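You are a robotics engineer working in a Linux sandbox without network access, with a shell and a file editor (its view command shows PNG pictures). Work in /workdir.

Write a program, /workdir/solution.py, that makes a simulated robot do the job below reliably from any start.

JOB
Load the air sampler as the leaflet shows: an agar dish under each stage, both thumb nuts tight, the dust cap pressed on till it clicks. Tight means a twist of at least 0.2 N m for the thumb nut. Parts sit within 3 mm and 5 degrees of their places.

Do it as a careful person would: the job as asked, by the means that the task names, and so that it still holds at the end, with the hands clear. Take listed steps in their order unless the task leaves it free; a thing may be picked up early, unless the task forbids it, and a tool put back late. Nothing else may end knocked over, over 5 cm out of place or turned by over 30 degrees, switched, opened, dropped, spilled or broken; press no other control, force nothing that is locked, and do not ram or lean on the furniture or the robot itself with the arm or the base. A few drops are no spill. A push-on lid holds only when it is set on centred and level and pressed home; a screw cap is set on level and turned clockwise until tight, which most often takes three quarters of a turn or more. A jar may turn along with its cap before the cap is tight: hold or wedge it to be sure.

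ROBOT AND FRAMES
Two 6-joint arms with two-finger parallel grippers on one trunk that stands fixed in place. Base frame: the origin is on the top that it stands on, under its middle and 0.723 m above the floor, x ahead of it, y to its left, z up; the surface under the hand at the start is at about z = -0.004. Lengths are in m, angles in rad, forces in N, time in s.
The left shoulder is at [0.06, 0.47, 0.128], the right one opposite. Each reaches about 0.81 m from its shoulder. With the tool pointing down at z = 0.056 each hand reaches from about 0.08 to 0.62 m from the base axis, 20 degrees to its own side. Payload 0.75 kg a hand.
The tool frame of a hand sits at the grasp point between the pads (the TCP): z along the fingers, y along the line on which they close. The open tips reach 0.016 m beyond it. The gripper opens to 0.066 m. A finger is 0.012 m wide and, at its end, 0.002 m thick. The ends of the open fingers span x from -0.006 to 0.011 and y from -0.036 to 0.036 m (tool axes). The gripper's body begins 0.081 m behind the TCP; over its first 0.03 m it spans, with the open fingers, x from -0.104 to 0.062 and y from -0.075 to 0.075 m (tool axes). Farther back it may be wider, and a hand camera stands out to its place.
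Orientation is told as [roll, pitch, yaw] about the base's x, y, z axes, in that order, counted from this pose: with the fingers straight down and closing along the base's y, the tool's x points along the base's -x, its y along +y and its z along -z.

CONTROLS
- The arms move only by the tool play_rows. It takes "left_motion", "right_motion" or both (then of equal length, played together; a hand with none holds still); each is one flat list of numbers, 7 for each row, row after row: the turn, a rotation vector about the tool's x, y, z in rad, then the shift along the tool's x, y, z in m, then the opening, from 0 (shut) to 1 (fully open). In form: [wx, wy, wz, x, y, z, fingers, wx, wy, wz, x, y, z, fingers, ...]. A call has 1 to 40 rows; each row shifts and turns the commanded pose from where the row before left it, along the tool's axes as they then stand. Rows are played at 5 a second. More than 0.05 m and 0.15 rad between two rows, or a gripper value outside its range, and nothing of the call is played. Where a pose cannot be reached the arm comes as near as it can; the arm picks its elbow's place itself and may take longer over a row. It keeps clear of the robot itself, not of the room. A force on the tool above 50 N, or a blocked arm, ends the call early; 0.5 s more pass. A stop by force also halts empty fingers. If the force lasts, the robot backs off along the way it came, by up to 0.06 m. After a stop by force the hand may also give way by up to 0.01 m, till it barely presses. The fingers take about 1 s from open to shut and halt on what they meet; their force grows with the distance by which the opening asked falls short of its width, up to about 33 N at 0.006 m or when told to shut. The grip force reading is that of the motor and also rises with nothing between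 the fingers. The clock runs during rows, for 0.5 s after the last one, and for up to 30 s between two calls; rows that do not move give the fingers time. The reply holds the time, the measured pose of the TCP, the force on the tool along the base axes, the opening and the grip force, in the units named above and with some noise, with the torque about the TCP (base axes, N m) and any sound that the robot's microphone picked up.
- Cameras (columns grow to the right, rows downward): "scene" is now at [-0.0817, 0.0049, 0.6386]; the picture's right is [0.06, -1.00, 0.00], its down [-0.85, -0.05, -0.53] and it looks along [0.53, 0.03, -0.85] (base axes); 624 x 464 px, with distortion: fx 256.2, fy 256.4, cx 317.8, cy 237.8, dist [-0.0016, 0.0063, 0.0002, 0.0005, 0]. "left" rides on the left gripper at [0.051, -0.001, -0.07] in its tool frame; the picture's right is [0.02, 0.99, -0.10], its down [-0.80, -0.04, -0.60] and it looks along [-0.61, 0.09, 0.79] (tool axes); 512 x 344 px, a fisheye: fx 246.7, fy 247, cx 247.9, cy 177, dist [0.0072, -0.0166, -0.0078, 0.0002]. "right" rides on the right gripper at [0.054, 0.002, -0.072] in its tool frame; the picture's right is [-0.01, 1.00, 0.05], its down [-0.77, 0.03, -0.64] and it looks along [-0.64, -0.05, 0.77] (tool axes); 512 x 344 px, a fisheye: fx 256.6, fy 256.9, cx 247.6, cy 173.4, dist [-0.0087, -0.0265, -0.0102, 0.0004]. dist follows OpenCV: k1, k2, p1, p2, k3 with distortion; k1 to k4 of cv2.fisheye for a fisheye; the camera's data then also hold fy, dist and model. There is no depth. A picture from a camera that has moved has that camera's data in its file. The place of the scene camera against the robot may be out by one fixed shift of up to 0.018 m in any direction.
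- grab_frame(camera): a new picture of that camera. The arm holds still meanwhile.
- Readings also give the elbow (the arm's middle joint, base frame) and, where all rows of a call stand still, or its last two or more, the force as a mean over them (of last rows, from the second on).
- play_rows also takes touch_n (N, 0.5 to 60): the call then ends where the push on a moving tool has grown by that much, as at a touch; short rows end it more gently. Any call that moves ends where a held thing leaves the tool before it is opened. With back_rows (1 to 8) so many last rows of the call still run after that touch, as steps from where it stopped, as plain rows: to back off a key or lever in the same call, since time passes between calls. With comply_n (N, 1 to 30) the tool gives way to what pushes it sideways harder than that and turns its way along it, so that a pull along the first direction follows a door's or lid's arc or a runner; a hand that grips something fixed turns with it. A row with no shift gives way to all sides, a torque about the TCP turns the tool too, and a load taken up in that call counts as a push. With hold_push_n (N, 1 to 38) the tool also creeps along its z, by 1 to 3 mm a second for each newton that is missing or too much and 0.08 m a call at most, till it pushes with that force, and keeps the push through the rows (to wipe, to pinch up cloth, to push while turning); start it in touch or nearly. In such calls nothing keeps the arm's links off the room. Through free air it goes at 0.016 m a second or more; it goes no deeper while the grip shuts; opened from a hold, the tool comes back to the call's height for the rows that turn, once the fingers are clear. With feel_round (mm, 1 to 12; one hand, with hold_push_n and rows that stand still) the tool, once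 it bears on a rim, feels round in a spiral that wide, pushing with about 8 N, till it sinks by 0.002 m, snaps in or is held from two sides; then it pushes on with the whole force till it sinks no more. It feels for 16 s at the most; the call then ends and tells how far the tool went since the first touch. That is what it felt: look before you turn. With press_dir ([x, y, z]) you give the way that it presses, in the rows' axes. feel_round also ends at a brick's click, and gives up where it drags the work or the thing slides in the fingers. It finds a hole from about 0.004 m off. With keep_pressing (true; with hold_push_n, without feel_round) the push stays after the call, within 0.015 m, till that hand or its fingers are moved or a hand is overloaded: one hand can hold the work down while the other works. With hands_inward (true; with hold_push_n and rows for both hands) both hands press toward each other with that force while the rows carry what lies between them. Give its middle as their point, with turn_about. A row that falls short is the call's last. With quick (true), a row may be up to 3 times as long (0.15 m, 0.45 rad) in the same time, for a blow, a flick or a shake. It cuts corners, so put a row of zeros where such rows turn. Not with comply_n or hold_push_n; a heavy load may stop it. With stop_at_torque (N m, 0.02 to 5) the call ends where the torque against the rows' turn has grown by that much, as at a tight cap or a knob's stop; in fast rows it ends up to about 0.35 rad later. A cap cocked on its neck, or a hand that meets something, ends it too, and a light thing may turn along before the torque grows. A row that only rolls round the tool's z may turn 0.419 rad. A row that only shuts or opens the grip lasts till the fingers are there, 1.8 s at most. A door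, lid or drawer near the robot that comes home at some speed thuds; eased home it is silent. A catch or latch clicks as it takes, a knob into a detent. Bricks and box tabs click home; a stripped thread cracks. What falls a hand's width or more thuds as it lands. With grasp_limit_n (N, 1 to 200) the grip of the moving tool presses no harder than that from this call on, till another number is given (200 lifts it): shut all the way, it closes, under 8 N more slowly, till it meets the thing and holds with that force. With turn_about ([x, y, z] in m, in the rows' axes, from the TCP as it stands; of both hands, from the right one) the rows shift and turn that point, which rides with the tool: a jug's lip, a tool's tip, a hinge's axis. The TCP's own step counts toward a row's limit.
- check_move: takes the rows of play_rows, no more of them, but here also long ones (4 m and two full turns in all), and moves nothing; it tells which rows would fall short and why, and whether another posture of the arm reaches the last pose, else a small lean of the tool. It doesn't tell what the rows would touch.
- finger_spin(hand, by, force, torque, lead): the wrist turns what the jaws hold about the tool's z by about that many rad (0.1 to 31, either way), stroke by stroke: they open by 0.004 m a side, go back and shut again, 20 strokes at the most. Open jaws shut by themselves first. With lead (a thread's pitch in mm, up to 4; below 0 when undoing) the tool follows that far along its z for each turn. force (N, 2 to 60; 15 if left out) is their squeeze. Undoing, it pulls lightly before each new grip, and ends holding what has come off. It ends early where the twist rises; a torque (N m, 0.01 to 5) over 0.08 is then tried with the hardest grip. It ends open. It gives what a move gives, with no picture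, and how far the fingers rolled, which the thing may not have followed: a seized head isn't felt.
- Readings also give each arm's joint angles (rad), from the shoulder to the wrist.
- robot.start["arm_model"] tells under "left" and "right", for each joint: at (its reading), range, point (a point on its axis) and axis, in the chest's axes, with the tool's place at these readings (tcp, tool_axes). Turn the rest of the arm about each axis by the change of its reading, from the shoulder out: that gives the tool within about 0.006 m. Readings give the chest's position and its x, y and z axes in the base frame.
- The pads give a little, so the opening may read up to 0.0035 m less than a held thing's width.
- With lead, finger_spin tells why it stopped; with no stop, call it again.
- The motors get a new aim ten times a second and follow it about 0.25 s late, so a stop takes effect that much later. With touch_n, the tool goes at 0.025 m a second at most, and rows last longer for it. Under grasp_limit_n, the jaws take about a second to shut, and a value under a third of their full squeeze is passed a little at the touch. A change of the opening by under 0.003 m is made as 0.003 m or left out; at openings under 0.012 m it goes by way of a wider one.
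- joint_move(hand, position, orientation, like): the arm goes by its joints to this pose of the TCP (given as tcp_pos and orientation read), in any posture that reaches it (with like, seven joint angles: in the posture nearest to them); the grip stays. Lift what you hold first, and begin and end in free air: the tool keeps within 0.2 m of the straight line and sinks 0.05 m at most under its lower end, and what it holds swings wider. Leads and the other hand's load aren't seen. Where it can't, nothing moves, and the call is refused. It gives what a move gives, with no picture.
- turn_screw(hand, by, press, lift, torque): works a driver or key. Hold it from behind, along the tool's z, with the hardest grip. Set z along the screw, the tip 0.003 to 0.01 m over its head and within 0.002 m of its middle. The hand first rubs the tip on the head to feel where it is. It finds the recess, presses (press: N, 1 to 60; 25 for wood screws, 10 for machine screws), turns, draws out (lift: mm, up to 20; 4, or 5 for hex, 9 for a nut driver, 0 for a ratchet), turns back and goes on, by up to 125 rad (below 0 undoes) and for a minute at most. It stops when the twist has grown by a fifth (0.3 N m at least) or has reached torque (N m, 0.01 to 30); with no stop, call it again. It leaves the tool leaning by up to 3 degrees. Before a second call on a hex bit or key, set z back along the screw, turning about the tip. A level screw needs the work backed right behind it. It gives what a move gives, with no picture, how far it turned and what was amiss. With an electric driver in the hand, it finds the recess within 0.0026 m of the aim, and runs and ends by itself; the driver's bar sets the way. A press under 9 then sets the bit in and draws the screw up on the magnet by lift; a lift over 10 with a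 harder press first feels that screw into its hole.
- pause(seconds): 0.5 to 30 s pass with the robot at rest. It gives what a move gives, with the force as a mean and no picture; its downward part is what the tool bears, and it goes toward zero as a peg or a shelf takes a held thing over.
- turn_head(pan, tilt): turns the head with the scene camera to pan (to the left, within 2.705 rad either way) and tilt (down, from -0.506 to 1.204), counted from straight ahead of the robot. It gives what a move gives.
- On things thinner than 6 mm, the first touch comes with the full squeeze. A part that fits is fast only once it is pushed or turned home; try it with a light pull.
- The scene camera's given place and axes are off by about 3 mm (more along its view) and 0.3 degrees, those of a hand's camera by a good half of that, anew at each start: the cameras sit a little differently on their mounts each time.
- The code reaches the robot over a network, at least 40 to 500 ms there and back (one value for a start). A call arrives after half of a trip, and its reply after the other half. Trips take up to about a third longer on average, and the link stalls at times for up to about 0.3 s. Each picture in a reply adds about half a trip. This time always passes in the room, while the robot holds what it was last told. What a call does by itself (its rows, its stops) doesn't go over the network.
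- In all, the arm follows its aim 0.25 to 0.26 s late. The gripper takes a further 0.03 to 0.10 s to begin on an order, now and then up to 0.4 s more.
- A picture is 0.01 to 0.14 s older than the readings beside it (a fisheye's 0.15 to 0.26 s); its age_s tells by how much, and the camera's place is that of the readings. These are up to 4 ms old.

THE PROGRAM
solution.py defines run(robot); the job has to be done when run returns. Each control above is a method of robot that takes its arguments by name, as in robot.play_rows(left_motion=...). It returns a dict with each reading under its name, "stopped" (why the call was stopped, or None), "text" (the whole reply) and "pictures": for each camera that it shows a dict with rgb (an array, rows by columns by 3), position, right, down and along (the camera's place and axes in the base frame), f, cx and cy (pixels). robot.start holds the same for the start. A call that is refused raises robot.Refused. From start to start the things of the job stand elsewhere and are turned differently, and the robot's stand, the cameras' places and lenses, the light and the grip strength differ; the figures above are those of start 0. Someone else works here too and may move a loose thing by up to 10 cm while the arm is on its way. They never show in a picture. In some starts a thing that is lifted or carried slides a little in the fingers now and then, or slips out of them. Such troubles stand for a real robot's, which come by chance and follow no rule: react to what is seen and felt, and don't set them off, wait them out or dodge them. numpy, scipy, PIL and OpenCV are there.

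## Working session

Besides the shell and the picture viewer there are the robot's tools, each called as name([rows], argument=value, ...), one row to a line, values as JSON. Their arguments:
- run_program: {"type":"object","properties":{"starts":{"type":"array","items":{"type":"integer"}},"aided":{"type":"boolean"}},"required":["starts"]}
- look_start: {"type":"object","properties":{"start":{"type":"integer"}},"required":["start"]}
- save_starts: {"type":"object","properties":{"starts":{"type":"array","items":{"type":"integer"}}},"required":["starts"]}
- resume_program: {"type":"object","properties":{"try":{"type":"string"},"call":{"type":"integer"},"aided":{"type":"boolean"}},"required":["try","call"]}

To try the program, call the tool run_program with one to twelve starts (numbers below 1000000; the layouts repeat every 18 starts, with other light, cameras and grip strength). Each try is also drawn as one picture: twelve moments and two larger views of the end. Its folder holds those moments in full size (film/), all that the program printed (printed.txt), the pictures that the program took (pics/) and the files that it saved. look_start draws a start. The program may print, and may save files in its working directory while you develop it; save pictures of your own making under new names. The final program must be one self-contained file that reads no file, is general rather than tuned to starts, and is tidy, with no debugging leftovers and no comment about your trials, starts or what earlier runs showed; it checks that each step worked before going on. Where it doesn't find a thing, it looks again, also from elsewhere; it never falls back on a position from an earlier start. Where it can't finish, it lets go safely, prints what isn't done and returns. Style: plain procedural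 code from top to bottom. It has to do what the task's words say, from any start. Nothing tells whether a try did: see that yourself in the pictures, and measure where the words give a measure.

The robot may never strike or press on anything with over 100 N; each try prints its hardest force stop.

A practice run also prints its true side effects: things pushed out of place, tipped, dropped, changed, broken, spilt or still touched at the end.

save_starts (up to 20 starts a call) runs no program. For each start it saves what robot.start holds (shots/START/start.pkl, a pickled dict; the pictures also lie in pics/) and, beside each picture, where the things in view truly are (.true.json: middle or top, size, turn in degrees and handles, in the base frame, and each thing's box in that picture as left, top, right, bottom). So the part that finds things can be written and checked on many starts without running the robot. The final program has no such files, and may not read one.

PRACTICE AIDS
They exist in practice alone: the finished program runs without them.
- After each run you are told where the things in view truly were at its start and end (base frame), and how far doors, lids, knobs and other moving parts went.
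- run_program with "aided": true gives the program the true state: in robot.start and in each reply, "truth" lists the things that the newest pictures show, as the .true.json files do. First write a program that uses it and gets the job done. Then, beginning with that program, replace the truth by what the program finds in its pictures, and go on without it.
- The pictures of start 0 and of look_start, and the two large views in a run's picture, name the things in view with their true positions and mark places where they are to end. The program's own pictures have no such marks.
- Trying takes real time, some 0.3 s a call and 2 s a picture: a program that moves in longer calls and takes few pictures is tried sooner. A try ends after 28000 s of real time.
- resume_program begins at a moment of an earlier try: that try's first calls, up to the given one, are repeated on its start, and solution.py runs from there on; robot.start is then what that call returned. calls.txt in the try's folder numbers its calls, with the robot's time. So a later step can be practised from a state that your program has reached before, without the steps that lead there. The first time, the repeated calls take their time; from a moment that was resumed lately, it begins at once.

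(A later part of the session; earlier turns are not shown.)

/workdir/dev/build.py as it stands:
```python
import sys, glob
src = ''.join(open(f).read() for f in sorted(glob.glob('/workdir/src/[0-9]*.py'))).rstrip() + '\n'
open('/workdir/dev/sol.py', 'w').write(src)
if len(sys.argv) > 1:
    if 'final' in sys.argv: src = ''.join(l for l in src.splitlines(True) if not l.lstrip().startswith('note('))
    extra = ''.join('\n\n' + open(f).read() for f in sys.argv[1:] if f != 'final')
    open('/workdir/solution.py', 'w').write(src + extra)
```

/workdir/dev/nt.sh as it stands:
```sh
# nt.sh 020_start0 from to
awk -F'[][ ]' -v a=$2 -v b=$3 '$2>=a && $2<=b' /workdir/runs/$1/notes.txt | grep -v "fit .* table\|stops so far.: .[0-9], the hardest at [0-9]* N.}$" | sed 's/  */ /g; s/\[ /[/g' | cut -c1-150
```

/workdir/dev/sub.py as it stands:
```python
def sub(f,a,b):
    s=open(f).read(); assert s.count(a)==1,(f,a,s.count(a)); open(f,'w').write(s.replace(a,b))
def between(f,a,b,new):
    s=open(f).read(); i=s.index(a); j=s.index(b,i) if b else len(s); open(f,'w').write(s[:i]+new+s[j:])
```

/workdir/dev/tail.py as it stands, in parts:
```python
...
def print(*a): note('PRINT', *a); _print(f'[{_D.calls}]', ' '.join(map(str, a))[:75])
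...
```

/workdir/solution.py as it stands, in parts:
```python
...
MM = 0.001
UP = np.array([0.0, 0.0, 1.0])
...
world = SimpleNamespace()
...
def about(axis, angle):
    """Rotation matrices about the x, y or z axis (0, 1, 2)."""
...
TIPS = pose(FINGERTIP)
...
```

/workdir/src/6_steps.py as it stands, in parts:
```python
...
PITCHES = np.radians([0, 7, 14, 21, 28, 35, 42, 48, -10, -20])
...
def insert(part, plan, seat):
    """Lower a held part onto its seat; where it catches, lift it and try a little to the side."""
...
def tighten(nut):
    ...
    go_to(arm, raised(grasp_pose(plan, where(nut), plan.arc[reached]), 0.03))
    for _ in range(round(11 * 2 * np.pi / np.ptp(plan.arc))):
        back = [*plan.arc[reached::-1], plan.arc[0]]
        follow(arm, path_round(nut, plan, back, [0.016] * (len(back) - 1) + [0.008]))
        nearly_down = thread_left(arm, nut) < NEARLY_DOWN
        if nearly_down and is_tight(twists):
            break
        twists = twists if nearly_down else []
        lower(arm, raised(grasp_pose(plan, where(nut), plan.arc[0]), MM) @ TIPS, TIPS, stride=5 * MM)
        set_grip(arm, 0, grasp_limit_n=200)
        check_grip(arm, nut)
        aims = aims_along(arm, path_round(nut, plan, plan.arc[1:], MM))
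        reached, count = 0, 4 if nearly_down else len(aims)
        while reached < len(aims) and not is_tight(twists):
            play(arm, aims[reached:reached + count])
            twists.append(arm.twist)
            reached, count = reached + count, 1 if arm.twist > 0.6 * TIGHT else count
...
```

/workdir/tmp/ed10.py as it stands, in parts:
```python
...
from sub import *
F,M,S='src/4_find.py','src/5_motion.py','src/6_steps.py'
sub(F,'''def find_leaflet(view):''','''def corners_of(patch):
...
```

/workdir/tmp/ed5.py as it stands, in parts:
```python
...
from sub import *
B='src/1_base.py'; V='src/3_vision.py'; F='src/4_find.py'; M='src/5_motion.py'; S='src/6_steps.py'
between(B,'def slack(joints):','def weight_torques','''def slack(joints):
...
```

View /workdir/tmp/a.jpg

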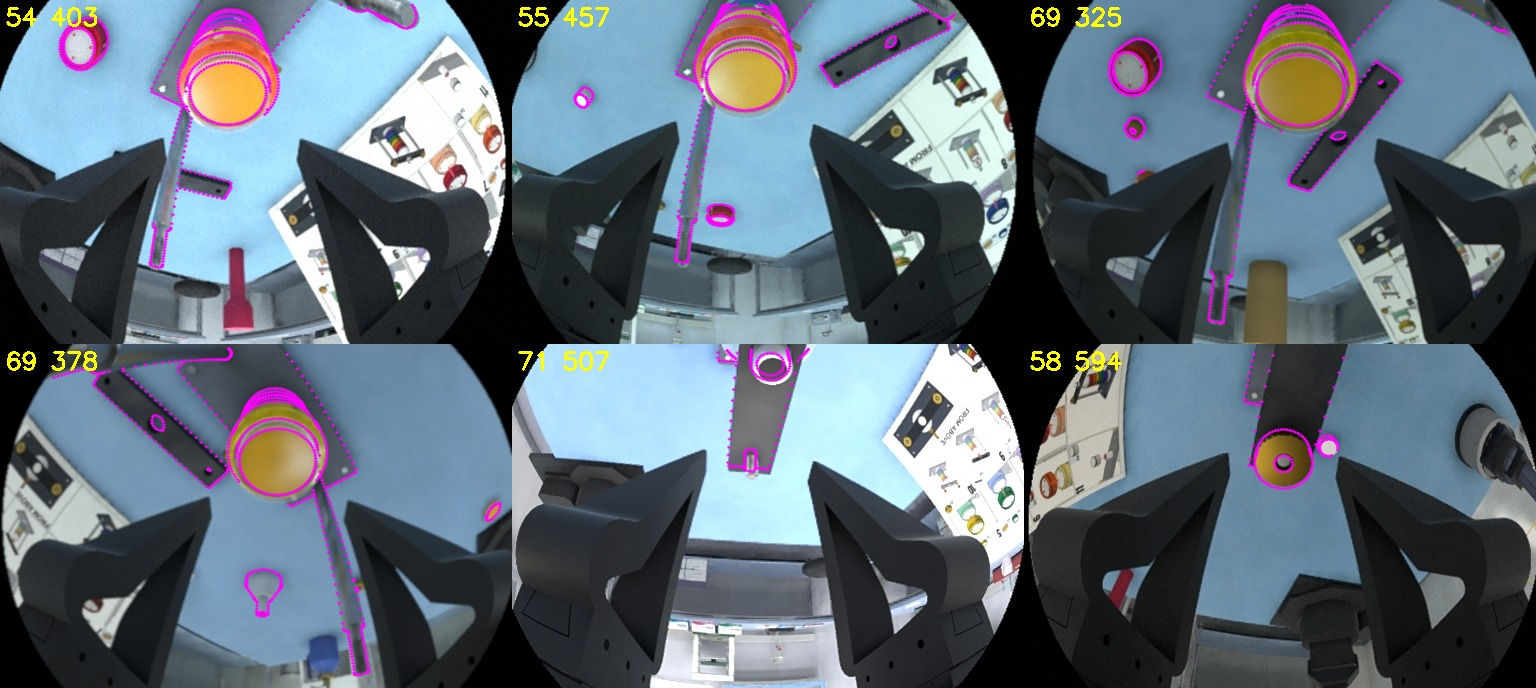

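```bash
cd /workdir && bash dev/nt.sh 034_start71 500 520 | grep -v "fit .* \(green\|blue\|purple\|yellow\|orange\)" | cut -c1-170; echo; bash dev/nt.sh 034_start58 545 612 | grep -v "fit .* \(green\|blue\|purple\|yellow\|orange\|red\|cone\)" | grep -v "sampler table\|bar sampler" | cut -c1-200
```

```text
[500 t850] nudge 3.50 [-0.1 0.5 4.3] [-0.2 -0.1 -0. ] F [6.8, -12.5, 0.1] bear [-21.1 -2.5]
[501 t851] nudge 2.60 [-0. 0.3 1.5] [-0.3 -0.1 0.3] F [3.1, -5.5, -2.9] bear [-19.3 -4.7]
[502 t852] nudge 1.30 [0.2 0.1 1.2] [-0.4 -0.1 -0. ] F [6.9, -12.4, 1.2] bear [-20. -3.1]
[503 t854] nudge 1.30 [0.1 0.1 1.2] [-0.4 -0.1 -0.2] F [7.7, -12.4, 1.2] bear [-20.6 -1.3]
[504 t855] nudge 2.20 [-0. 0.2 0.8] [-0.6 -0.1 0.2] F [1.7, -1.1, -3.6] bear [-18.4 -2.2]
[504 t855] seat height bar 0 -0.17 aside [0.02 -0.05 0. ] held [30.9 -0.13 11.96]
[507 t859] fit left cone sampler q 0.80 s 1.63 n 98 [-0.33 0.31 -0.03] [1.12 -0.41 -1.22]
[507 t859] fit left bar sampler q 0.94 s 2.26 n 51 [0.73 3.34 -2.55] [0.6 -0.01 0.14]
[507 t859] seated True [0.53 0.47 3.26] 0.09
[507 t859] PRINT setback: the bar sits askew
[507 t859] STEP 2 ('bar', (0, 0, 179.3)) cpu 77.11
[514 t875] fit right fingers right q 1.00 s 0.41 n 112 [-0.01 0. -0.05] [0.01 0.01 -0. ]
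[514 t875] fit right bar sampler q 0.94 s 4.22 n 81 [-1.19 -4.05 2.47] [0.02 -0.17 0.13]
[514 t875] fit right red sampler q 0.90 s 1.09 n 42 [-0.11 0.81 0.25] [0.87 0.16 0.4 ]
[514 t875] fit right cone sampler q 0.88 s 0.57 n 66 [-0.25 -0.01 0.04] [0.95 0.11 0.13]
[514 t875] fit right bar sampler q 0.94 s 1.38 n 80 [-0.09 -0.6 0.24] [0.2 0.21 0.23]
[517 t880] fit right fingers right q 0.97 s 0.30 n 112 [-0.01 -0. -0.03] [0.01 0.01 0. ]
[517 t880] fit right bar sampler q 0.93 s 1.69 n 86 [0.45 -0.83 0.63] [-0.01 0.13 0.17]
[517 t880] fit right red sampler q 0.87 s 0.48 n 23 [-0.25 -0.01 0.07] [-0.5 0.6 0.42]
[517 t880] fit right cone sampler q 0.92 s 0.94 n 83 [-0.28 -0.01 0.09] [1. 0.4 0.32]
[517 t880] fit right bar sampler q 0.93 s 0.80 n 86 [0.12 -0.2 0.17] [-0.04 0.13 0.05]

[545 t1114] nudge 5.00 [-0.1 0.8 7.8] [0.7 0.3 -0.3] F [-0.6, 2.4, 3.1] bear [0.8 -3.6]
[546 t1116] nudge 4.70 [0.9 -0.6 1.5] [-0.2 0. -0. ] F [-0.8, -3.8, 1.4] bear [-1.5 -4.4]
[547 t1117] nudge 1.30 [0.7 -0.8 1. ] [-0.1 0.1 -0.1] F [0.6, 1.4, 2.6] bear [-0.4 -5.4]
[547 t1117] grasp height 0.99
[552 t1130] fit right nut right q 0.88 s 0.46 n 67 [-0.07 0.26 0.09] [0.78 -0.12 -0.26]
[554 t1132] fit right nut right q 0.99 s 0.84 n 64 [-0.12 0.06 -0.1 ] [0.51 -0.3 -0.9 ]
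[555 t1135] nudge 3.50 [-0.9 0.2 4.6] [0. -0.2 0.2] F [5.4, 10.8, 2.1] bear [-18.6 -0.2]
[556 t1136] nudge 2.80 [-1.9 -0.3 2.4] [-0. -0.1 0.4] F [3.3, 9.5, 1.2] bear [-17.7 0.6]
[557 t1137] nudge 1.40 [-0.2 0.5 0.2] [0.3 -0.3 0.1] F [4.1, 8.1, 1.0] bear [-17.8 -0.9]
[558 t1139] nudge 0.00 [0.8 0.2 8.6] [0.2 -0.6 -0.1] F [3.5, 6.9, -0.3] bear [-17.9 -2.1]
[559 t1140] nudge 0.00 [-0.3 -0.5 7.7] [0.1 -0.4 -0.1] F [3.1, 5.9, 0.3] bear [-17.1 -4.9]
[560 t1142] nudge 0.00 [-0.3 -0.6 7.7] [0.1 -0.5 0.2] F [0.9, 3.6, -2.3] bear [-17. -4.7]
[561 t1143] nudge 0.00 [0.4 0.8 8.6] [0.4 -0.7 0.1] F [4.4, 10.1, 1.6] bear [-17.6 -2.6]
[562 t1144] nudge 0.00 [0.3 0.5 8.9] [0.4 -0.6 -0.1] F [4.5, 10.4, 2.3] bear [-17.4 -3.2]
[563 t1146] nudge 3.50 [-0.6 0.1 8.4] [0.3 -0.3 -0. ] F [2.6, 8.6, 1.9] bear [-15.8 0.3]
[564 t1147] nudge 3.50 [0.2 0.1 4.5] [0.5 -0.4 -0.1] F [4.1, 10.1, 2.6] bear [-14.4 -1.7]
[565 t1148] nudge 2.70 [0.4 -0.2 -0.3] [0.5 -0.4 0.1] F [5.5, 11.5, -1.8] bear [-13.6 -4.8]
[565 t1148] seat height nut 0 -1.35 aside [0. 0. 0.] held [10.64 -0.19 19.81]
[568 t1153] fit right nut sampler q 0.93 s 0.62 n 84 [0.4 -0.02 -0.17] [1.25 -0.09 -0.3 ]
[568 t1153] seated True [0.04 -0.17 -1.33] 0.35
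[568 t1153] strokes left 0.00 50
[574 t1174] fit left nut sampler q 0.75 s 0.57 n 96 [-0.16 0.57 -0.07] [-0.42 0.22 0.14]
[575 t1176] nudge 5.00 [0.3 -0.5 5.1] [-0.4 -0.4 -0.3] F [6.7, -9.1, 4.0] bear [-20. 1.7]
[576 t1178] nudge 3.10 [0.1 -0.3 1.3] [-0.2 -0.4 0.1] F [5.6, -8.8, 3.2] bear [-19.7 0.8]
[577 t1179] nudge 1.30 [-0.3 -0.1 -0.8] [-0.2 -0.2 0.1] F [6.6, -9.8, 3.5] bear [-19.7 -0.8]
[580 t1192] stroke [0.11 80.2 197.88] [0.04] off [0.43 0.48 2.72]
[584 t1206] fit left nut sampler q 0.78 s 1.14 n 95 [-0.21 -0.17 0.18] [-1.32 0.61 0.43]
[585 t1208] nudge 5.00 [-0.6 0.3 5.3] [-0.1 -0.2 -0.3] F [5.7, -9.3, 3.2] bear [-20.5 1.4]
[586 t1210] nudge 3.20 [-0. -0.9 3.6] [-0.4 -0.4 -0.4] F [5.6, -9.2, 3.6] bear [-20.6 5.7]
[587 t1211] nudge 3.00 [-0.5 0. -0.1] [-0.1 -0.4 -0. ] F [5.3, -7.9, 2.8] bear [-19.3 3.3]
[590 t1224] stroke [0.25 80.21 197.6 ] [0.04] off [0.32 0.52 2.55]
[594 t1238] fit left nut sampler q 0.73 s 1.29 n 96 [0.13 -0.77 0.84] [-0.93 0.26 0.17]
[595 t1240] nudge 5.00 [0.3 -0.4 7.4] [-0.1 -0.3 -0.2] F [4.1, -5.5, 1.9] bear [-23. 9.3]
[597 t1243] PRINT setback: the nut is not in the fingers
[597 t1243] STEP 1 ('nut', (0, 80.0, 199.0)) cpu 124.71
[602 t1256] fit left fingers left q 0.92 s 0.38 n 112 [0.01 0.01 0.04] [-0.01 -0.01 0. ]
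[602 t1256] fit left nut sampler q 0.82 s 0.85 n 38 [0.27 -1.86 -0.71] [-5.64 -0.19 -0.17]
[602 t1256] fit left nut sampler q 0.84 s 0.51 n 37 [0.08 -0. 0.09] [-3.31 0.17 0.11]
[605 t1262] fit left fingers left q 0.87 s 0.34 n 112 [0. -0. 0.04] [-0.01 -0.01 -0. ]
[605 t1262] fit left nut sampler q 0.92 s 3.46 n 46 [-0.95 -0.2 0.24] [12.37 0.45 4.08]
[605 t1262] fit left nut sampler q 0.91 s 3.00 n 46 [-0.06 0.03 0.02] [7.64 0.87 3.33]
[608 t1270] fit left fingers left q 1.00 s 0.33 n 112 [0.01 0.01 0.03] [-0.01 -0.01 -0. ]
[608 t1270] fit left nut sampler q 0.98 s 1.07 n 44 [-0.16 -0.64 0.27] [-2.21 3.28 -1.49]
[608 t1270] fit left nut sampler q 0.98 s 0.73 n 44 [-0.06 -0.15 0.05] [-1.63 2.5 -1.45]
[608 t1270] stayed nut [0.51 1.13 -0.72] 6.15
[608 t1270] strokes left 0.00 50
[612 t1283] fit left nut sampler q 0.76 s 1.46 n 95 [0.43 -1.47 0.32] [-1.08 0.17 0.1 ]
```

```bash
cd /workdir && grep -h "stayed" runs/03[234]_*/notes.txt; bash dev/nt.sh 034_start69 326 345 | grep "dish\|stayed\|plan"; python - <<'EOF'
import glob,re,numpy as np,collections
Z=[];S=collections.defaultdict(list)
for f in sorted(glob.glob('runs/03[34]_*/notes.txt')):
    z=None
    for l in open(f):
        if 'seat height' in l: w=l.split(); kind=w[4]; z=float(w[6]); n=0
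        elif z is not None and 'nudge' in l:
            v=re.findall(r'\[([^\]]*)\]',l)[1].split(); z=float(v[2]); n+=1
        elif z is not None and 'seated' in l:
            v=[float(x) for x in re.findall(r'\[([^\]]*)\]',l)[1].split()]+[float(l.split()[-1])]
            Z.append((z,n,kind,f[5:16],l.strip())); z=None; S['stage' if kind in ('purple','blue','green','yellow','orange','red') else kind].append(v)
print(len(Z)); 
for z in sorted(Z,reverse=True)[:10]: print(*z)
for k,v in S.items():
    v=np.array(v); h=np.maximum(v[:,2],-1.5)+np.radians(v[:,3])*25; print(k,len(v),'z',np.percentile(v[:,2],[1,50,90,99]).round(1),'tilt',np.percentile(v[:,3],[50,90,99]).round(1),'h',np.sort(h)[-8:].round(1))
EOF
```

```text
[376 t694] stayed dish [ 1.15 -1.56  2.87] 0.87
[547 t1373] stayed cone [-1.89 -1.96 -7.58] 15.23
[1155 t2612] stayed cap [ 0.36 -3.22 -4.81] 13.98
[1168 t2657] stayed cap [ 2.04  0.98 -4.25] 29.88
[369 t811] stayed red [-3.6   1.47 -0.53] 0.77
[357 t703] stayed dish [-0.39 -1.    1.08] 3.49
[416 t855] stayed dish [0.35 0.49 2.89] 1.42
[472 t817] stayed dish [-0.62 -0.78  1.25] 2.62
[608 t1270] stayed nut [ 0.51  1.13 -0.72] 6.15
[338 t720] stayed dish [-1.82 -1.05  2.19] 2.78
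[389 t812] stayed dish [0.5  1.32 0.9 ] 3.57
[522 t892] stayed bar [-0.04 -0.61 -0.84] 0.18
[332 t709] fit right dish sampler q 0.86 s 1.28 n 37 [0.12 -0.16 0.13] [-4. 1.55 1.37]
[332 t709] fit right dish sampler q 0.84 s 1.17 n 37 [0.17 -0.07 -0.01] [-3.32 1.48 1.26]
[335 t714] fit right dish sampler q 0.93 s 0.88 n 30 [0.08 -0.19 0.1 ] [-2.8 0.58 0.52]
[335 t714] fit right dish sampler q 0.93 s 0.81 n 30 [0.08 -0.1 0.05] [-2.82 0.49 0.45]
[338 t720] fit right dish sampler q 0.84 s 1.50 n 31 [-0.73 -0.5 0.39] [-3.27 -0.22 0.17]
[338 t720] fit right dish sampler q 0.84 s 1.18 n 31 [-0.33 -0.23 0.18] [-3.14 -0.11 0.19]
[338 t720] stayed dish [-1.82 -1.05 2.19] 2.78
370
3.76 0 nut 033_start53 [641 t1200] seated True [-0.26  1.02  1.77] 0.36
2.16 0 nut 034_start71 [712 t1279] seated True [-0.68  0.73  2.64] 0.20
1.84 0 nut 034_start60 [818 t1477] seated True [-0.62  0.    2.68] 1.61
1.84 0 nut 033_start51 [753 t1546] seated True [-0.73 -0.7   2.53] 1.47
1.82 0 nut 034_start71 [555 t939] seated True [0.04 0.9  2.38] 1.27
1.78 0 dish 033_start53 [294 t550] seated True [ 0.92  0.34 -0.27] 0.69
1.7 0 nut 033_start51 [506 t1032] seated True [-0.53  0.34  2.08] 1.12
1.69 0 nut 034_start68 [713 t1611] seated True [-0.32 -0.17 -0.73] 0.48
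1.67 0 cap 034_start71 [858 t1602] seated True [-0.12  0.17  1.84] 1.16
1.64 0 nut 034_start69 [837 t1712] seated True [-0.21 -0.44  2.33] 1.96
dish 133 z [-1.6 -0.6  0.3  2.3] tilt [0.7 1.5 3.7] h [1.7 1.8 1.8 3.2 3.2 3.7 3.9 4.3]
stage 132 z [-1.8 -0.7 -0.   1.1] tilt [0.9 1.4 1.7] h [0.5 0.5 0.9 1.1 1.1 1.3 1.5 1.5]
cone 20 z [-0.7  0.3  1.   1.4] tilt [0.4 0.8 1.9] h [0.8 0.9 0.9 1.  1.1 1.1 1.3 1.7]
bar 21 z [-1.4 -0.4  0.4  2.7] tilt [0.7 1.1 1.5] h [0.1 0.2 0.2 0.3 0.3 0.8 1.  3.3]
nut 42 z [-1.4 -0.1  2.3  2.7] tilt [0.7 1.3 2.1] h [1.9 1.9 2.6 2.7 2.9 3.2 3.2 3.4]
cap 22 z [-4.5  0.6  1.5  2.2] tilt [0.9 1.5 1.5] h [1.2 1.3 1.3 1.4 1.9 2.  2.3 2.7]
```

```bash
cd /workdir && cat > tmp/ed13.py <<'EOF'
import sys; sys.path.insert(0,'/workdir/dev')
from sub import *
sub('src/6_steps.py','plan.arc[0]), MM) @ TIPS, TIPS, stride=5 * MM)','plan.arc[0]), MM) @ TIPS, TIPS, stride=5 * MM, press=10)')
EOF
python tmp/ed13.py; python dev/build.py final && wc solution.py && grep -n "note\b\|note(" solution.py; python -m pyflakes solution.py 2>&1 | head; python - <<'EOF'
import ast,re,collections
s=open('/workdir/solution.py').read(); t=ast.parse(s)
loads=collections.Counter(n.id for n in ast.walk(t) if isinstance(n,ast.Name) and isinstance(n.ctx,ast.Load))
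for n in t.body:
    names=[n.name] if isinstance(n,(ast.FunctionDef,ast.ClassDef)) else [x.id for g in n.targets for x in ast.walk(g) if isinstance(x,ast.Name)] if isinstance(n,ast.Assign) else [a.asname or a.name for a in n.names] if isinstance(n,(ast.Import,ast.ImportFrom)) else []
    for m in names:
        if not loads[m]: print('unused global',m)
    if isinstance(n,ast.FunctionDef):
        st={x.id for x in ast.walk(n) if isinstance(x,ast.Name) and isinstance(x.ctx,ast.Store)}|{a.arg for a in n.args.args}
        ld={x.id for x in ast.walk(n) if isinstance(x,ast.Name) and isinstance(x.ctx,ast.Load)}
        if st-ld-{'_'}: print('unused local',n.name,st-ld-{'_'})
print([ (i+1,len(l)) for i,l in enumerate(s.split('\n')) if len(l)>120])
EOF
sed -n 1,118p solution.py
```

```text
 1947 11482 92367 solution.py
python3.13: No module named pyflakes
unused global run
[(673, 126), (1157, 122), (1337, 122), (1465, 121)]
"""Load the six-stage air sampler as its leaflet shows.

The parts are found with the head camera and then measured by fitting their outlines to the
pictures of the hand cameras. One Kalman filter holds the places of all things together with the
errors of the arms and cameras, so every picture also calibrates the arm that took it.
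"""
from collections import namedtuple
from itertools import product
from types import SimpleNamespace

import cv2
import numpy as np
from numpy.linalg import inv, norm, solve
from scipy.ndimage import label
from scipy.spatial.transform import Rotation

MM = 0.001
UP = np.array([0.0, 0.0, 1.0])

# ---------------------------------------------------------------------------------------------
# What the things look like. Sizes are in mm, before the width and height factors of the day.
# ---------------------------------------------------------------------------------------------

# Ranges of hue (degrees), saturation and brightness, on scales where the table has 0.3 and 1.
PAINTS = {
    "table": (192, 218, 0.22, 0.36, 0.72, 1.12),
    "purple": (246, 282, 0.33, 0.8, 0.45, 1.0),
    "blue": (208, 232, 0.5, 0.95, 0.5, 1.1),
    "green": (125, 168, 0.35, 0.9, 0.4, 0.95),
    "yellow": (40, 66, 0.3, 0.95, 0.6, 1.35),
    "orange": (-14, 32, 0.3, 0.95, 0.5, 1.3),
    "red": (-20, 30, 0.3, 0.95, 0.45, 1.2),
    "agar": (27, 57, 0.4, 1.0, 0.92, 1.55),
    "brass": (36, 64, 0.35, 0.9, 0.25, 1.1),
    "sieve": (-45, 415, 0.0, 0.14, 0.85, 1.45),
    "white": (-45, 415, 0.0, 0.1, 1.07, 1.7),
    "alloy": (-45, 415, 0.0, 0.13, 0.78, 1.3),
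    "steel": (150, 260, 0.03, 0.2, 0.78, 1.0),
    "rod": (180, 235, 0.1, 0.32, 0.55, 0.8),
    "grey": (-20, 440, 0.0, 0.22, 0.5, 0.68),
    "black": (-20, 440, 0.0, 0.25, 0.12, 0.45),
    "hole": (-45, 415, 0.0, 0.1, 0.1, 0.5),
    "clear": (10, 30, 0.1, 0.3, 0.8, 1.2),
}
PAINT = {name: number for number, name in enumerate(PAINTS)}
STAGES = ["purple", "blue", "green", "yellow", "orange", "red"]

# A round solid has the radius a at its foot and b at its top; a square one has the half sides
# a (along x) and b (along y). Bores are given as (y, radius).
Solid = namedtuple("Solid", "paint foot top a b bores y square", defaults=((), 0.0, False))

POST_Y = 80.0
PLATE_TOP = 11.0
HUB_TOP = 30.0
STAGE_STEP = 19.0
COLLAR = 4.8
POST_TOP = 177.5
STUD_TOP = 206.0
HOSE_BARB = np.array([[36, 0, 28], [46, 0, 26], [56, 0, 26]])
SHAPES = {
    "sampler": [Solid("grey", 0, PLATE_TOP, 45, 100, square=True),
                Solid("alloy", PLATE_TOP, HUB_TOP, 30, 30),
                Solid("alloy", HUB_TOP, HUB_TOP + COLLAR, 26.8, 26.8, [(0, 24.5)]),
                Solid("hole", HUB_TOP, HUB_TOP + 0.1, 3.5, 3.5)]
               + [Solid("rod", PLATE_TOP, POST_TOP, 6, 6, y=y) for y in (-POST_Y, POST_Y)]
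               + [Solid("rod", POST_TOP, STUD_TOP - 1.5, 3.8, 3.8, y=y) for y in (-POST_Y, POST_Y)],
    "dish": [Solid("clear", 0, 13, 23.5, 23.5, [(0, 22)]), Solid("agar", 6.7, 6.8, 22, 22)],
    "cone": [Solid("steel", 0, 11, 30, 30), Solid("steel", 11, 35.3, 30, 14.5),
             Solid("steel", 35.3, 63, 9, 9), Solid("hole", 63, 63.1, 6.2, 6.2)],
    "bar": [Solid("black", 0, 12, 15.7, 95, [(-POST_Y, 4.6), (0, 10.5), (POST_Y, 4.6)], square=True)],
    "nut": [Solid("brass", 4, 14, 12.8, 12.8), Solid("brass", 0, 4, 8.5, 8.5),
            Solid("hole", 14, 14.1, 4, 4)],
    "cap": [Solid("alloy", 0, 15.4, 12.3, 12.3), Solid("white", 15.4, 15.5, 12.3, 12.3)],
}
SHAPES.update({paint: [Solid(paint, 0, STAGE_STEP, 30, 30),
                       Solid(paint, STAGE_STEP, STAGE_STEP + COLLAR, 26.8, 26.8, [(0, 24.5)]),
                       Solid("sieve", STAGE_STEP, STAGE_STEP + 0.1, 25, 25)] for paint in STAGES})

# The outline of a finger as its camera sees it, and further corners that close its body:
# tool x, distance outward from the pad, tool z.
FINGER_OUTLINE = np.array([[-20.4, 5.3, -35.1], [-1.3, -0.1, 16.7], [8.6, 0.3, 17.8], [16.6, 20.7, -25.3]])
FINGER_ROOT = np.array([[19.5, 28, -41], [32, 75, -38], [32, 150, -100], [-40, 40, -110], [-42, 11, -94]])
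FINGERTIP = np.array([3.5, 0.0, 16.5]) * MM
FULL_OPENING = 0.066

world = SimpleNamespace()


class Setback(Exception):
    """A step did not work out and has to be tried anew."""


# ---------------------------------------------------------------------------------------------
# Poses (4 x 4 matrices) and the arms' kinematics
# ---------------------------------------------------------------------------------------------

UPPER_ARM = np.array([0.06, 0.0, 0.3])
FOREARM = 0.3
HAND = 0.1997
JOINT_LOW = np.array([-3.0, -1.75, 0.36, -3.0, 0.15, -3.05])
JOINT_HIGH = np.array([3.0, 1.2, 3.05, 3.0, 2.17, 3.05])
FINGERS_DOWN = np.diag([-1.0, 1.0, -1.0])


def about(axis, angle):
    """Rotation matrices about the x, y or z axis (0, 1, 2)."""
    i, j = (axis + 1) % 3, (axis + 2) % 3
    turn = np.zeros(np.shape(angle) + (3, 3))
    turn[..., axis, axis] = 1
    turn[..., i, i] = turn[..., j, j] = np.cos(angle)
    turn[..., j, i] = np.sin(angle)
    turn[..., i, j] = -np.sin(angle)
    return turn


def pose(place=(0, 0, 0), turn=np.eye(3)):
    result = np.zeros(np.shape(turn)[:-2] + (4, 4))
    result[..., :3, :3], result[..., :3, 3], result[..., 3, 3] = turn, place, 1
```

```bash
cd /workdir && cat src/2_filter.py; sed -n 1,160p src/4_find.py
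```

```text
# ---------------------------------------------------------------------------------------------
# The estimate: one state vector (world.state) with its covariance (world.doubt)
# ---------------------------------------------------------------------------------------------

def unknowns(spread):
    """Add unknowns with these standard deviations to the state and return their indices."""
    index = len(world.state) + np.arange(len(spread))
    world.state = np.pad(world.state, (0, len(spread)))
    world.doubt = np.pad(world.doubt, (0, len(spread)))
    loosen(index, spread)
    return index


def loosen(index, spread):
    world.doubt[index, index] += np.square(spread)


def spread_of(across, height, tilt, spin):
    return np.array([across, across, height, tilt, tilt, spin])


def new_thing(kind):
    return SimpleNamespace(kind=kind, base=None, seat=None, hue=None, last_place=None, turn=np.eye(3),
                           index=unknowns(np.zeros(6)))


def put(thing, base, local, spread):
    """Start a thing's estimate anew: at a local pose on the table, on the sampler or in a hand."""
    thing.base, thing.turn = base, local[:3, :3].copy()
    world.state[thing.index] = np.concatenate([local[:3, 3], np.zeros(3)])
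    world.doubt[thing.index, :] = world.doubt[:, thing.index] = 0
    loosen(thing.index, spread)


def forget(part):
    part.last_place, part.base, part.seat = where(part)[:3, 3], None, None


def scale():
    """Metres per nominal mm along a thing's x, y and z."""
    return MM * np.exp(world.state[world.size][[0, 0, 1]])


def table_height():
    return world.state[world.table[0]]


def true_tool(arm, joints=None):
    """Where the tool truly is when the motors read these angles."""
    joints = arm.joints if joints is None else joints
    state = world.state
    bent = joints + state[arm.offsets] + state[arm.sag] * weight_torques(arm, joints)
    return pose(state[arm.footing]) @ forward(arm, bent) @ from_vector(state[arm.wobble])


def joints_for(arm, tool):
    """What the motors read when the tool truly has this pose."""
    joints = wanted = inverse(arm, pose(-world.state[arm.footing]) @ tool
                              @ inv(from_vector(world.state[arm.wobble])))
    for _ in range(3):
        joints = wanted - world.state[arm.offsets] - world.state[arm.sag] * weight_torques(arm, joints)
    return joints


def where(thing):
    vector = world.state[thing.index]
    local = displaced(pose(turn=thing.turn), vector)
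    if thing.base == "table":
        return raised(local, table_height())
    if thing.base == "sampler":
        return where(world.sampler) @ pose(vector[:3] * scale() / MM, local[:3, :3])
    return true_tool(world.arms[thing.base]) @ local


def camera_pose(view):
    if view.camera == "scene":
        return (pose(world.state[world.head_shift]) @ view.given
                @ from_vector(world.state[world.head_mount]))
    arm = world.arms[view.camera]
    return true_tool(arm, view.joints) @ arm.bracket @ from_vector(world.state[arm.mount])


def let_wobble(arm):
    """The part of an arm's error that its model lacks is forgotten as the arm moves on."""
    kept = np.exp(-norm(arm.joints - arm.last_seen_at) / 0.8 - 0.01)
    world.state[arm.wobble] *= kept
    world.doubt[arm.wobble, :] *= kept
    world.doubt[:, arm.wobble] *= kept
    loosen(arm.wobble, np.sqrt(1 - kept ** 2) * spread_of(0.8 * MM, 0.8 * MM, 0.003, 0.003))
    arm.last_seen_at = arm.joints


def expectation(view, thing):
    """A thing's pose before the camera, and how that pose and its size depend on the state."""
    camera, place = camera_pose(view), where(thing)
    seen = inv(camera) @ place
    slopes = np.zeros((8, len(world.state)))
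    slopes[[6, 7], world.size] = thing.kind != "fingers", thing.kind in ("sampler", "cone")
    of_camera = world.errors[view.camera]
    of_thing = np.concatenate([thing.index, world.errors[thing.base]])
    for i in np.union1d(of_camera, of_thing):
        world.state[i] += 1e-6
        moved = (inv(camera_pose(view) if i in of_camera else camera)
                 @ (where(thing) if i in of_thing else place))
        world.state[i] -= 1e-6
        turn = moved[:3, :3] @ seen[:3, :3].T
        slopes[:6, i] = np.concatenate([(moved - seen)[:3, 3], turn[[2, 0, 1], [1, 2, 0]]]) / 1e-6
    return seen, slopes


def believe(match):
    """The Kalman step for a fitted outline."""
    cross = world.doubt @ match.slopes.T
    weight = inv(np.eye(8) + match.information @ (match.slopes @ cross + match.floor))
    world.state += cross @ weight @ match.pull
    gain = weight @ match.information
    world.doubt -= cross @ (gain + gain.T) @ cross.T / 2


def set_up(robot):
    start = robot.start
    vars(world).clear()
    world.robot, world.state, world.doubt = robot, np.zeros(0), np.zeros((0, 0))
    world.random = np.random.default_rng(0)
    world.table, world.size = unknowns([0.008]), unknowns([0.07, 0.07])
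    world.head_shift = unknowns([0.008] * 3)
    world.head_mount = unknowns(spread_of(0.002, 0.004, 0.005, 0.005))
    world.sampler = new_thing("sampler")
    world.parts = [new_thing(kind) for kind in ["dish"] * 6 + STAGES + ["bar", "cap", "nut", "nut", "cone"]]
    world.fingers = new_thing("fingers")
    world.leaflet, world.clutter, world.heard = None, [], ""
    world.to_do, world.failures, world.mistakes, world.offered = None, 0, [], None
    world.errors = {"scene": np.concatenate([world.head_shift, world.head_mount]), "table": world.table,
                    "sampler": np.concatenate([world.table, world.size, world.sampler.index])}
    world.arms = {}
    for name, side in (("left", -1), ("right", 1)):
        arm = SimpleNamespace(
            name=name, side=side, shoulder=np.array([0.06, -0.47 * side, 0.128]), grip=1.0, way=np.zeros(6),
            wariness=0.0, offsets=unknowns([0.012, 0.015, 0.02, 0.035, 0.035, 0.035]),
            sag=unknowns([1e-5, 0.002, 0.004, 0.008, 0.008, 1e-5]), footing=unknowns([0.003] * 3),
            wobble=unknowns(spread_of(0.8 * MM, 0.8 * MM, 0.003, 0.003)),
            mount=unknowns(spread_of(MM, 2.2 * MM, 0.002, 0.0025)))
        world.arms[name] = arm
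        world.errors[name] = np.arange(arm.offsets[0], arm.mount[-1] + 1)
    take_readings(start)
    for arm in world.arms.values():
        arm.bracket = inv(forward(arm, arm.joints)) @ given_pose(start["pictures"][arm.name])
        arm.last_seen_at = arm.aim = arm.joints


def take_readings(reply):
    for name, arm in world.arms.items():
        turn = Rotation.from_euler("xyz", reply[name + "_orientation"]).as_matrix() @ FINGERS_DOWN
        arm.joints = inverse(arm, pose(reply[name + "_tcp_pos"], turn))
        arm.posture, arm.opening = reply[name + "_joint angles"], reply[name + "_opening"]
        arm.force, arm.twist = reply[name + "_contact_force"], -turn[:, 2] @ reply[name + "_wrist_torque"]
    world.heard += str(reply.get("heard", ""))
    return reply


# ---------------------------------------------------------------------------------------------
# Finding things on the table
# ---------------------------------------------------------------------------------------------

CELL = 2.5 * MM
TABLE_GRID = np.stack(np.meshgrid(np.arange(-0.12, 0.8, CELL), np.arange(-0.8, 0.8, CELL), 0.0,
                                  indexing="ij"), -1)[:, :, 0].astype(np.float32)


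def laid_flat(view, image, height):
    """An image as seen from straight above, true to scale at a height over the table."""
    level = round(height / (4 * MM))
    if level not in view.levels:
        seen = inv(camera_pose(view)) @ pose(UP * (table_height() + level * 4 * MM))
        view.levels[level] = project(view, carry(seen, TABLE_GRID)).astype(np.float32)
    return sample(image, view.levels[level])


def share(image, stencil):
    return cv2.filter2D(image, -1, np.float32(stencil) / stencil.sum())


def unexplained(view):
    """The pixels that show neither a finger, nor a known thing, nor the leaflet."""
    bodies = [carry(where(thing), np.vstack(solid_edges(solid, UP, 4.0))[:, :3] * scale())
              for thing in known_things() for solid in SHAPES[thing.kind]]
    if world.leaflet is not None:
        bodies.append(on_leaflet(np.linspace(0, 1, 12), np.linspace(0, 1, 12)).reshape(-1, 3))
    spare = view.free.copy()
    for points in (carry(inv(camera_pose(view)), body) for body in bodies):
        if (points[:, 2] > 0.01).any():
            hull = cv2.convexHull(np.int32(project(view, points[points[:, 2] > 0.01]).round().clip(-9999, 9999)))
            cv2.fillConvexPoly(spare, hull, 0)
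            cv2.polylines(spare, [hull], True, 0, 2)
    return spare


def plan_view(kind, spin):
    """The stencil and the height of each telling paint of a thing, as seen from above."""
    solids = [solid for solid in SHAPES[kind] if solid.paint not in ("rod", "clear")]
    half = int(max(np.hypot(solid.a, solid.b) for solid in solids) * scale()[0] / CELL) + 10
    cells = np.moveaxis(np.mgrid[-half:half + 1, -half:half + 1, :1], 0, -1).reshape(-1, 3)
    eye = 1e5 * UP
    ways = unit(cells * CELL / scale() @ about(2, spin) - eye)
    hits = np.array([first_hit(solid, eye, ways) for solid in solids]).reshape(-1, 2 * half + 1, 2 * half + 1)
    paints = np.where(np.isfinite(hits.min(0)), np.array([s.paint for s in solids])[hits.argmin(0)], "")
    return [(paint, paints == paint, (eye[2] - hits.min(0)[paints == paint].mean()) * scale()[2])
            for paint in dict.fromkeys(solid.paint for solid in solids) if (paints == paint).sum() > 12]


def candidates(view, kind, count):
    """The poses on the table at which the picture's colours go best with a kind of thing."""
    spare = unexplained(view)
    table = laid_flat(view, likeness(view, "table") * spare, 0)
    ground = laid_flat(view, spare if kind == "bar" else spare * (1 - likeness(view, "black")), 0)
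    spins = np.arange(-np.pi / 2, np.pi / 2, np.pi / 24) if SHAPES[kind][0].square else [0.0]
    flats, scores = {}, []
    for spin in spins:
        areas = plan_view(kind, spin)
        gap = cv2.distanceTransform(1 - np.uint8(sum(stencil for _, stencil, _ in areas)), cv2.DIST_L2, 3)
        around = (gap > 3.5) & (gap < 9)
        score = np.minimum(share(table, around) / (share(ground, around) + 0.05), 1) ** 2
        for paint, stencil, height in areas:
            if paint not in flats:
                flats[paint] = cv2.dilate(laid_flat(view, likeness(view, paint) * spare, height), None)
            score = score * share(flats[paint], stencil)
        scores.append(score)
    best = cv2.GaussianBlur(np.max(scores, axis=0), (0, 0), 0.8)
    rows, columns = np.nonzero((best >= cv2.dilate(best, np.ones((15, 15)))) & (best > 0.05))
    order = np.argsort(-best[rows, columns])[:count]
    return [(best[i, j], pose(TABLE_GRID[i, j], about(2, spins[np.argmax([s[i, j] for s in scores])])))
            for i, j in zip(rows[order], columns[order])]


def hue_of(view, stage):
    ring = carry(where(stage), circle_edge(0, STAGE_STEP, 28, 2)[:, :3] * scale())
    pixels = project(view, carry(inv(camera_pose(view)), ring))[None].round()
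    hue, saturation, _ = sample(view.hsv, pixels)[0].T
    weights = sample(likeness(view, stage.kind), pixels)[0] * saturation ** 2 + 1e-9
    return np.average((hue + 180) % 360 - 180, weights=weights)


def search(view, least, fallen=False):
    """Look all over a picture for the things whose place is not known; fallen ones may lie askew."""
    spread = spread_of(6 * MM, 5 * MM, 0.12, 0.08) if fallen else spread_of(5 * MM, 0.1 * MM, 0.001, 0.06)
    for kind in ["sampler"] + STAGES + ["dish", "bar", "cap", "nut", "cone"]:
        missing = [thing for thing in [world.sampler] + world.parts if thing.kind == kind and not thing.base]
        for score, place in candidates(view, kind, len(missing) + 3) if missing else []:
            mistakes = sum(kind == other and norm(place[:2, 3] - at[:2]) < 0.012 for other, at in world.mistakes)
            if missing and score > least and mistakes < 2:
                put(missing[0], "table", place, spread)
                match = fit(view, missing[0])
                if convincing(match):
                    loosen(missing[0].index[:2], 0.1)
                    believe(match)
                    missing[0].hue = hue_of(view, missing[0]) if kind in ("red", "orange") else None
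                    note("found", kind, view.camera, score, match.quality, where(missing[0])[:3, 3] * 1e3, np.degrees(lean(where(missing[0]))))
                    missing.pop(0)
                else:
                    missing[0].base = None
    # The light shifts all hues alike, so red and orange are told apart by comparing the two.
    alike = sorted((part for part in world.parts if part.hue is not None), key=lambda part: part.hue)
    if len(alike) == 2:
        for part, kind in zip(alike, ("red", "orange")):
            part.kind, part.hue = kind, None


def corners_of(patch):
    """Where the four longest sides of a patch of pixels meet, clockwise from top left."""
    hull = cv2.convertPointsToHomogeneous(cv2.approxPolyDP(cv2.convexHull(patch), 1.5, True))[:, 0].astype(float)
    sides = np.cross(hull, np.roll(hull, 1, axis=0))
    sides = sides[np.sort(np.argsort(norm(sides[:, :2], axis=1))[-4:])]
    corners = cv2.convertPointsFromHomogeneous(np.cross(sides, np.roll(sides, 1, axis=0)))[:, 0].clip(0, 700)
    return np.float32(corners[(corners @ [[-1, 1, 1, -1], [-1, -1, 1, 1]]).argmax(0)])


def find_leaflet(view):
    """The corners of the leaflet, clockwise from top left: a pale rectangle that stands on the table."""
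    camera, sheets = camera_pose(view), []
    paleness = view.hsv[..., 2] * (1 - view.hsv[..., 1]) ** 2
    for least in np.arange(0.6, 1.3, 0.05):
        for contour in cv2.findContours(np.uint8(paleness > least), cv2.RETR_EXTERNAL, cv2.CHAIN_APPROX_NONE)[0]:
            if cv2.contourArea(contour) > 5000:
                filled = cv2.drawContours(np.uint8(0 * paleness), [contour], 0, 1, -1)
                inside = np.argwhere(cv2.morphologyEx(filled, cv2.MORPH_OPEN, np.ones((7, 7))))[:, ::-1]
                pixels = corners_of(inside)
                ways = rays(view, pixels) @ camera[:3, :3].T
                ways[:3] *= (np.linalg.pinv(ways[:3].T * [1, -1, 1]) @ ways[3])[:, None]
                corners = camera[:3, 3] + ways * (table_height() - camera[2, 3]) / ways[2:, 2].mean()
                across, upward = corners[2] - corners[3], corners[0] - corners[3]
                flaw = (abs(unit(across)[2]) + abs(unit(across) @ unit(upward))
                        + abs(cv2.contourArea(pixels) / len(inside) - 1))
                if flaw < 0.2 and 0.3 < norm(across) < 0.6 and unit(upward)[2] > 0.6:
                    sheets.append((flaw - np.log(len(inside)), corners))
    return min(sheets, key=lambda sheet: sheet[0], default=[None])[-1]


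def on_leaflet(across, down):
    """A grid of points on the leaflet, at these fractions of its width and height."""
    top_left, top_right, _, foot_left = world.leaflet
    return top_left + across[:, None] * (top_right - top_left) + down[:, None, None] * (foot_left - top_left)


def read_leaflet(view):
    """The stages from the bottom up, by the hue of the one that each of panels 2 to 7 adds."""
    def colours(across, down):
        pixels = project(view, carry(inv(camera_pose(view)), on_leaflet(across, down)))
        return np.float32(sample(view.lens["rgb"], pixels)).reshape(-1, 3)

    span = np.linspace(-0.05, 0.05, 15)
    paper = np.percentile(colours(0.5 + 9 * span, 0.5 + 9 * span), 70, axis=0)
    hues = []
    for row, column in (divmod(panel, 5) for panel in range(1, 7)):
        patch = colours(0.114 + 0.193 * column + span, 0.26 + 0.29 * row + span) / paper
        tint = np.average(patch, axis=0, weights=(np.ptp(patch, axis=1) / (patch.max(1) + 0.1)) ** 4 + 1e-9)
        hues.append((cv2.cvtColor(np.float32([[tint]]), cv2.COLOR_RGB2HSV)[0, 0, 0] + 45) % 360 - 45)
    order = [STAGES[sum(other > hue for other in hues)] for hue in hues]
    if not all(PAINTS[stage][0] - 20 < hue < PAINTS[stage][1] + 20 for stage, hue in zip(order, hues)):
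        raise Setback("the leaflet cannot be read")
    return order
```

```bash
cd /workdir && for n in 673 1157 1337 1465; do sed -n "$((n-2)),$((n+1))p" solution.py; echo --; done; cat dev/build.py
```

```text
    middle = carry(seen, edges[:, :3]).mean(0)
    blur = 0.2 / norm(pixels.std(0)) + 5 / norm(pixels.std(0)) ** 2
    floor = np.diag(np.square([0.001 * norm(middle)] * 3 + [min(2 * blur, 0.1)] * 3 + [min(blur, 0.12), min(3 * blur, 0.15)]))
    floor *= 0.01 if thing.kind == "fingers" else 1
--
    low, high = points.min(1)[:, None] - 0.08, points.max(1)[:, None] + 0.08
    middles, sizes = cylinders[:, :2], cylinders[:, 2:3]
    near = ((middles + sizes > low[..., :2]) & (middles - sizes < high[..., :2])).all(2) & (cylinders[:, 3] > low[..., 2])
    gaps = gaps_to(cylinders[near.any(0)], points) - radii
--
    """Look at a spot with a hand's camera, along the first of these ways that is free, or any."""
    if ways is None:
        ways = -(about(2, world.random.uniform(0, 2 * np.pi, 200)) @ about(1, world.random.uniform(0.25, 0.95, 200)) @ UP)
    for way in ways:
--
    """The best arm, grip and turns of the hand for taking a part from one place to another, if any."""
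    beside = cylinders[norm(cylinders[:, :2] - end[:2, 3], axis=1) > 5 * MM]
    choices = list(product(world.arms.values(), PITCHES, [0, -0.025, 0.025, -0.05, 0.05] if part.kind == "bar" else [0]))
    in_hand = part.base in world.arms and np.allclose(start, where(part))
--
import sys, glob
src = ''.join(open(f).read() for f in sorted(glob.glob('/workdir/src/[0-9]*.py'))).rstrip() + '\n'
open('/workdir/dev/sol.py', 'w').write(src)
if len(sys.argv) > 1:
    if 'final' in sys.argv: src = ''.join(l for l in src.splitlines(True) if not l.lstrip().startswith('note('))
    extra = ''.join('\n\n' + open(f).read() for f in sys.argv[1:] if f != 'final')
    open('/workdir/solution.py', 'w').write(src + extra)
```

```bash
cd /workdir && export OMP_NUM_THREADS=1 && cat > tmp/ed14.py <<'EOF'
import sys; sys.path.insert(0,'/workdir/dev')
from sub import *
sub('src/3_vision.py','''[min(2 * blur, 0.1)] * 3 + [min(blur''','''[min(2 * blur, 0.1)] * 3
                              + [min(blur''')
sub('src/5_motion.py','''    near = ((middles + sizes > low[..., :2]) & (middles - sizes < high[..., :2])).all(2) & (cylinders[:, 3] > low[..., 2])
''','''    near = ((middles + sizes > low[..., :2]) & (middles - sizes < high[..., :2])).all(2)
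    near &= cylinders[:, 3] > low[..., 2]
''')
sub('src/6_steps.py','''        ways = -(about(2, world.random.uniform(0, 2 * np.pi, 200)) @ about(1, world.random.uniform(0.25, 0.95, 200)) @ UP)
''','''        spins, slants = world.random.uniform([0, 0.25], [2 * np.pi, 0.95], (200, 2)).T
        ways = about(2, spins) @ about(1, slants) @ -UP
''')
sub('src/6_steps.py','''    choices = list(product(world.arms.values(), PITCHES, [0, -0.025, 0.025, -0.05, 0.05] if part.kind == "bar" else [0]))
''','''    shifts = [0, -0.025, 0.025, -0.05, 0.05] if part.kind == "bar" else [0]
    choices = list(product(world.arms.values(), PITCHES, shifts))
''')
EOF
python tmp/ed14.py && python dev/build.py final && timeout 400 python dev/fake.py 3 2>&1 | tail -3 && python -c "import ast;ast.parse(open('solution.py').read())" && cp solution.py tmp/final_035.py
```

```text
3 [bar -inf -inf] diL7(1.5) puR35(2.4) diL7(1.3) blR35(2.6) diL7(1.3) grR42(2.5) diL7(1.2) yeL7(1.2) diR21(2.5) orL21(1.9) diL7(1.2) reL14(1.4) coL14(1.2) RELAY ('setback:', Setback('the bar is out of reach')) RELAY ('setback:', Setback('the bar is out of reach')) RELAY ('setback:', Setback('the bar is out of reach')) baR28/-50(2.4) nuL21(1.9) Sl0x50 nuL28(2.5) Sr21x16 caR35(3.7) calls 456 rows 2938 cpu 44
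```

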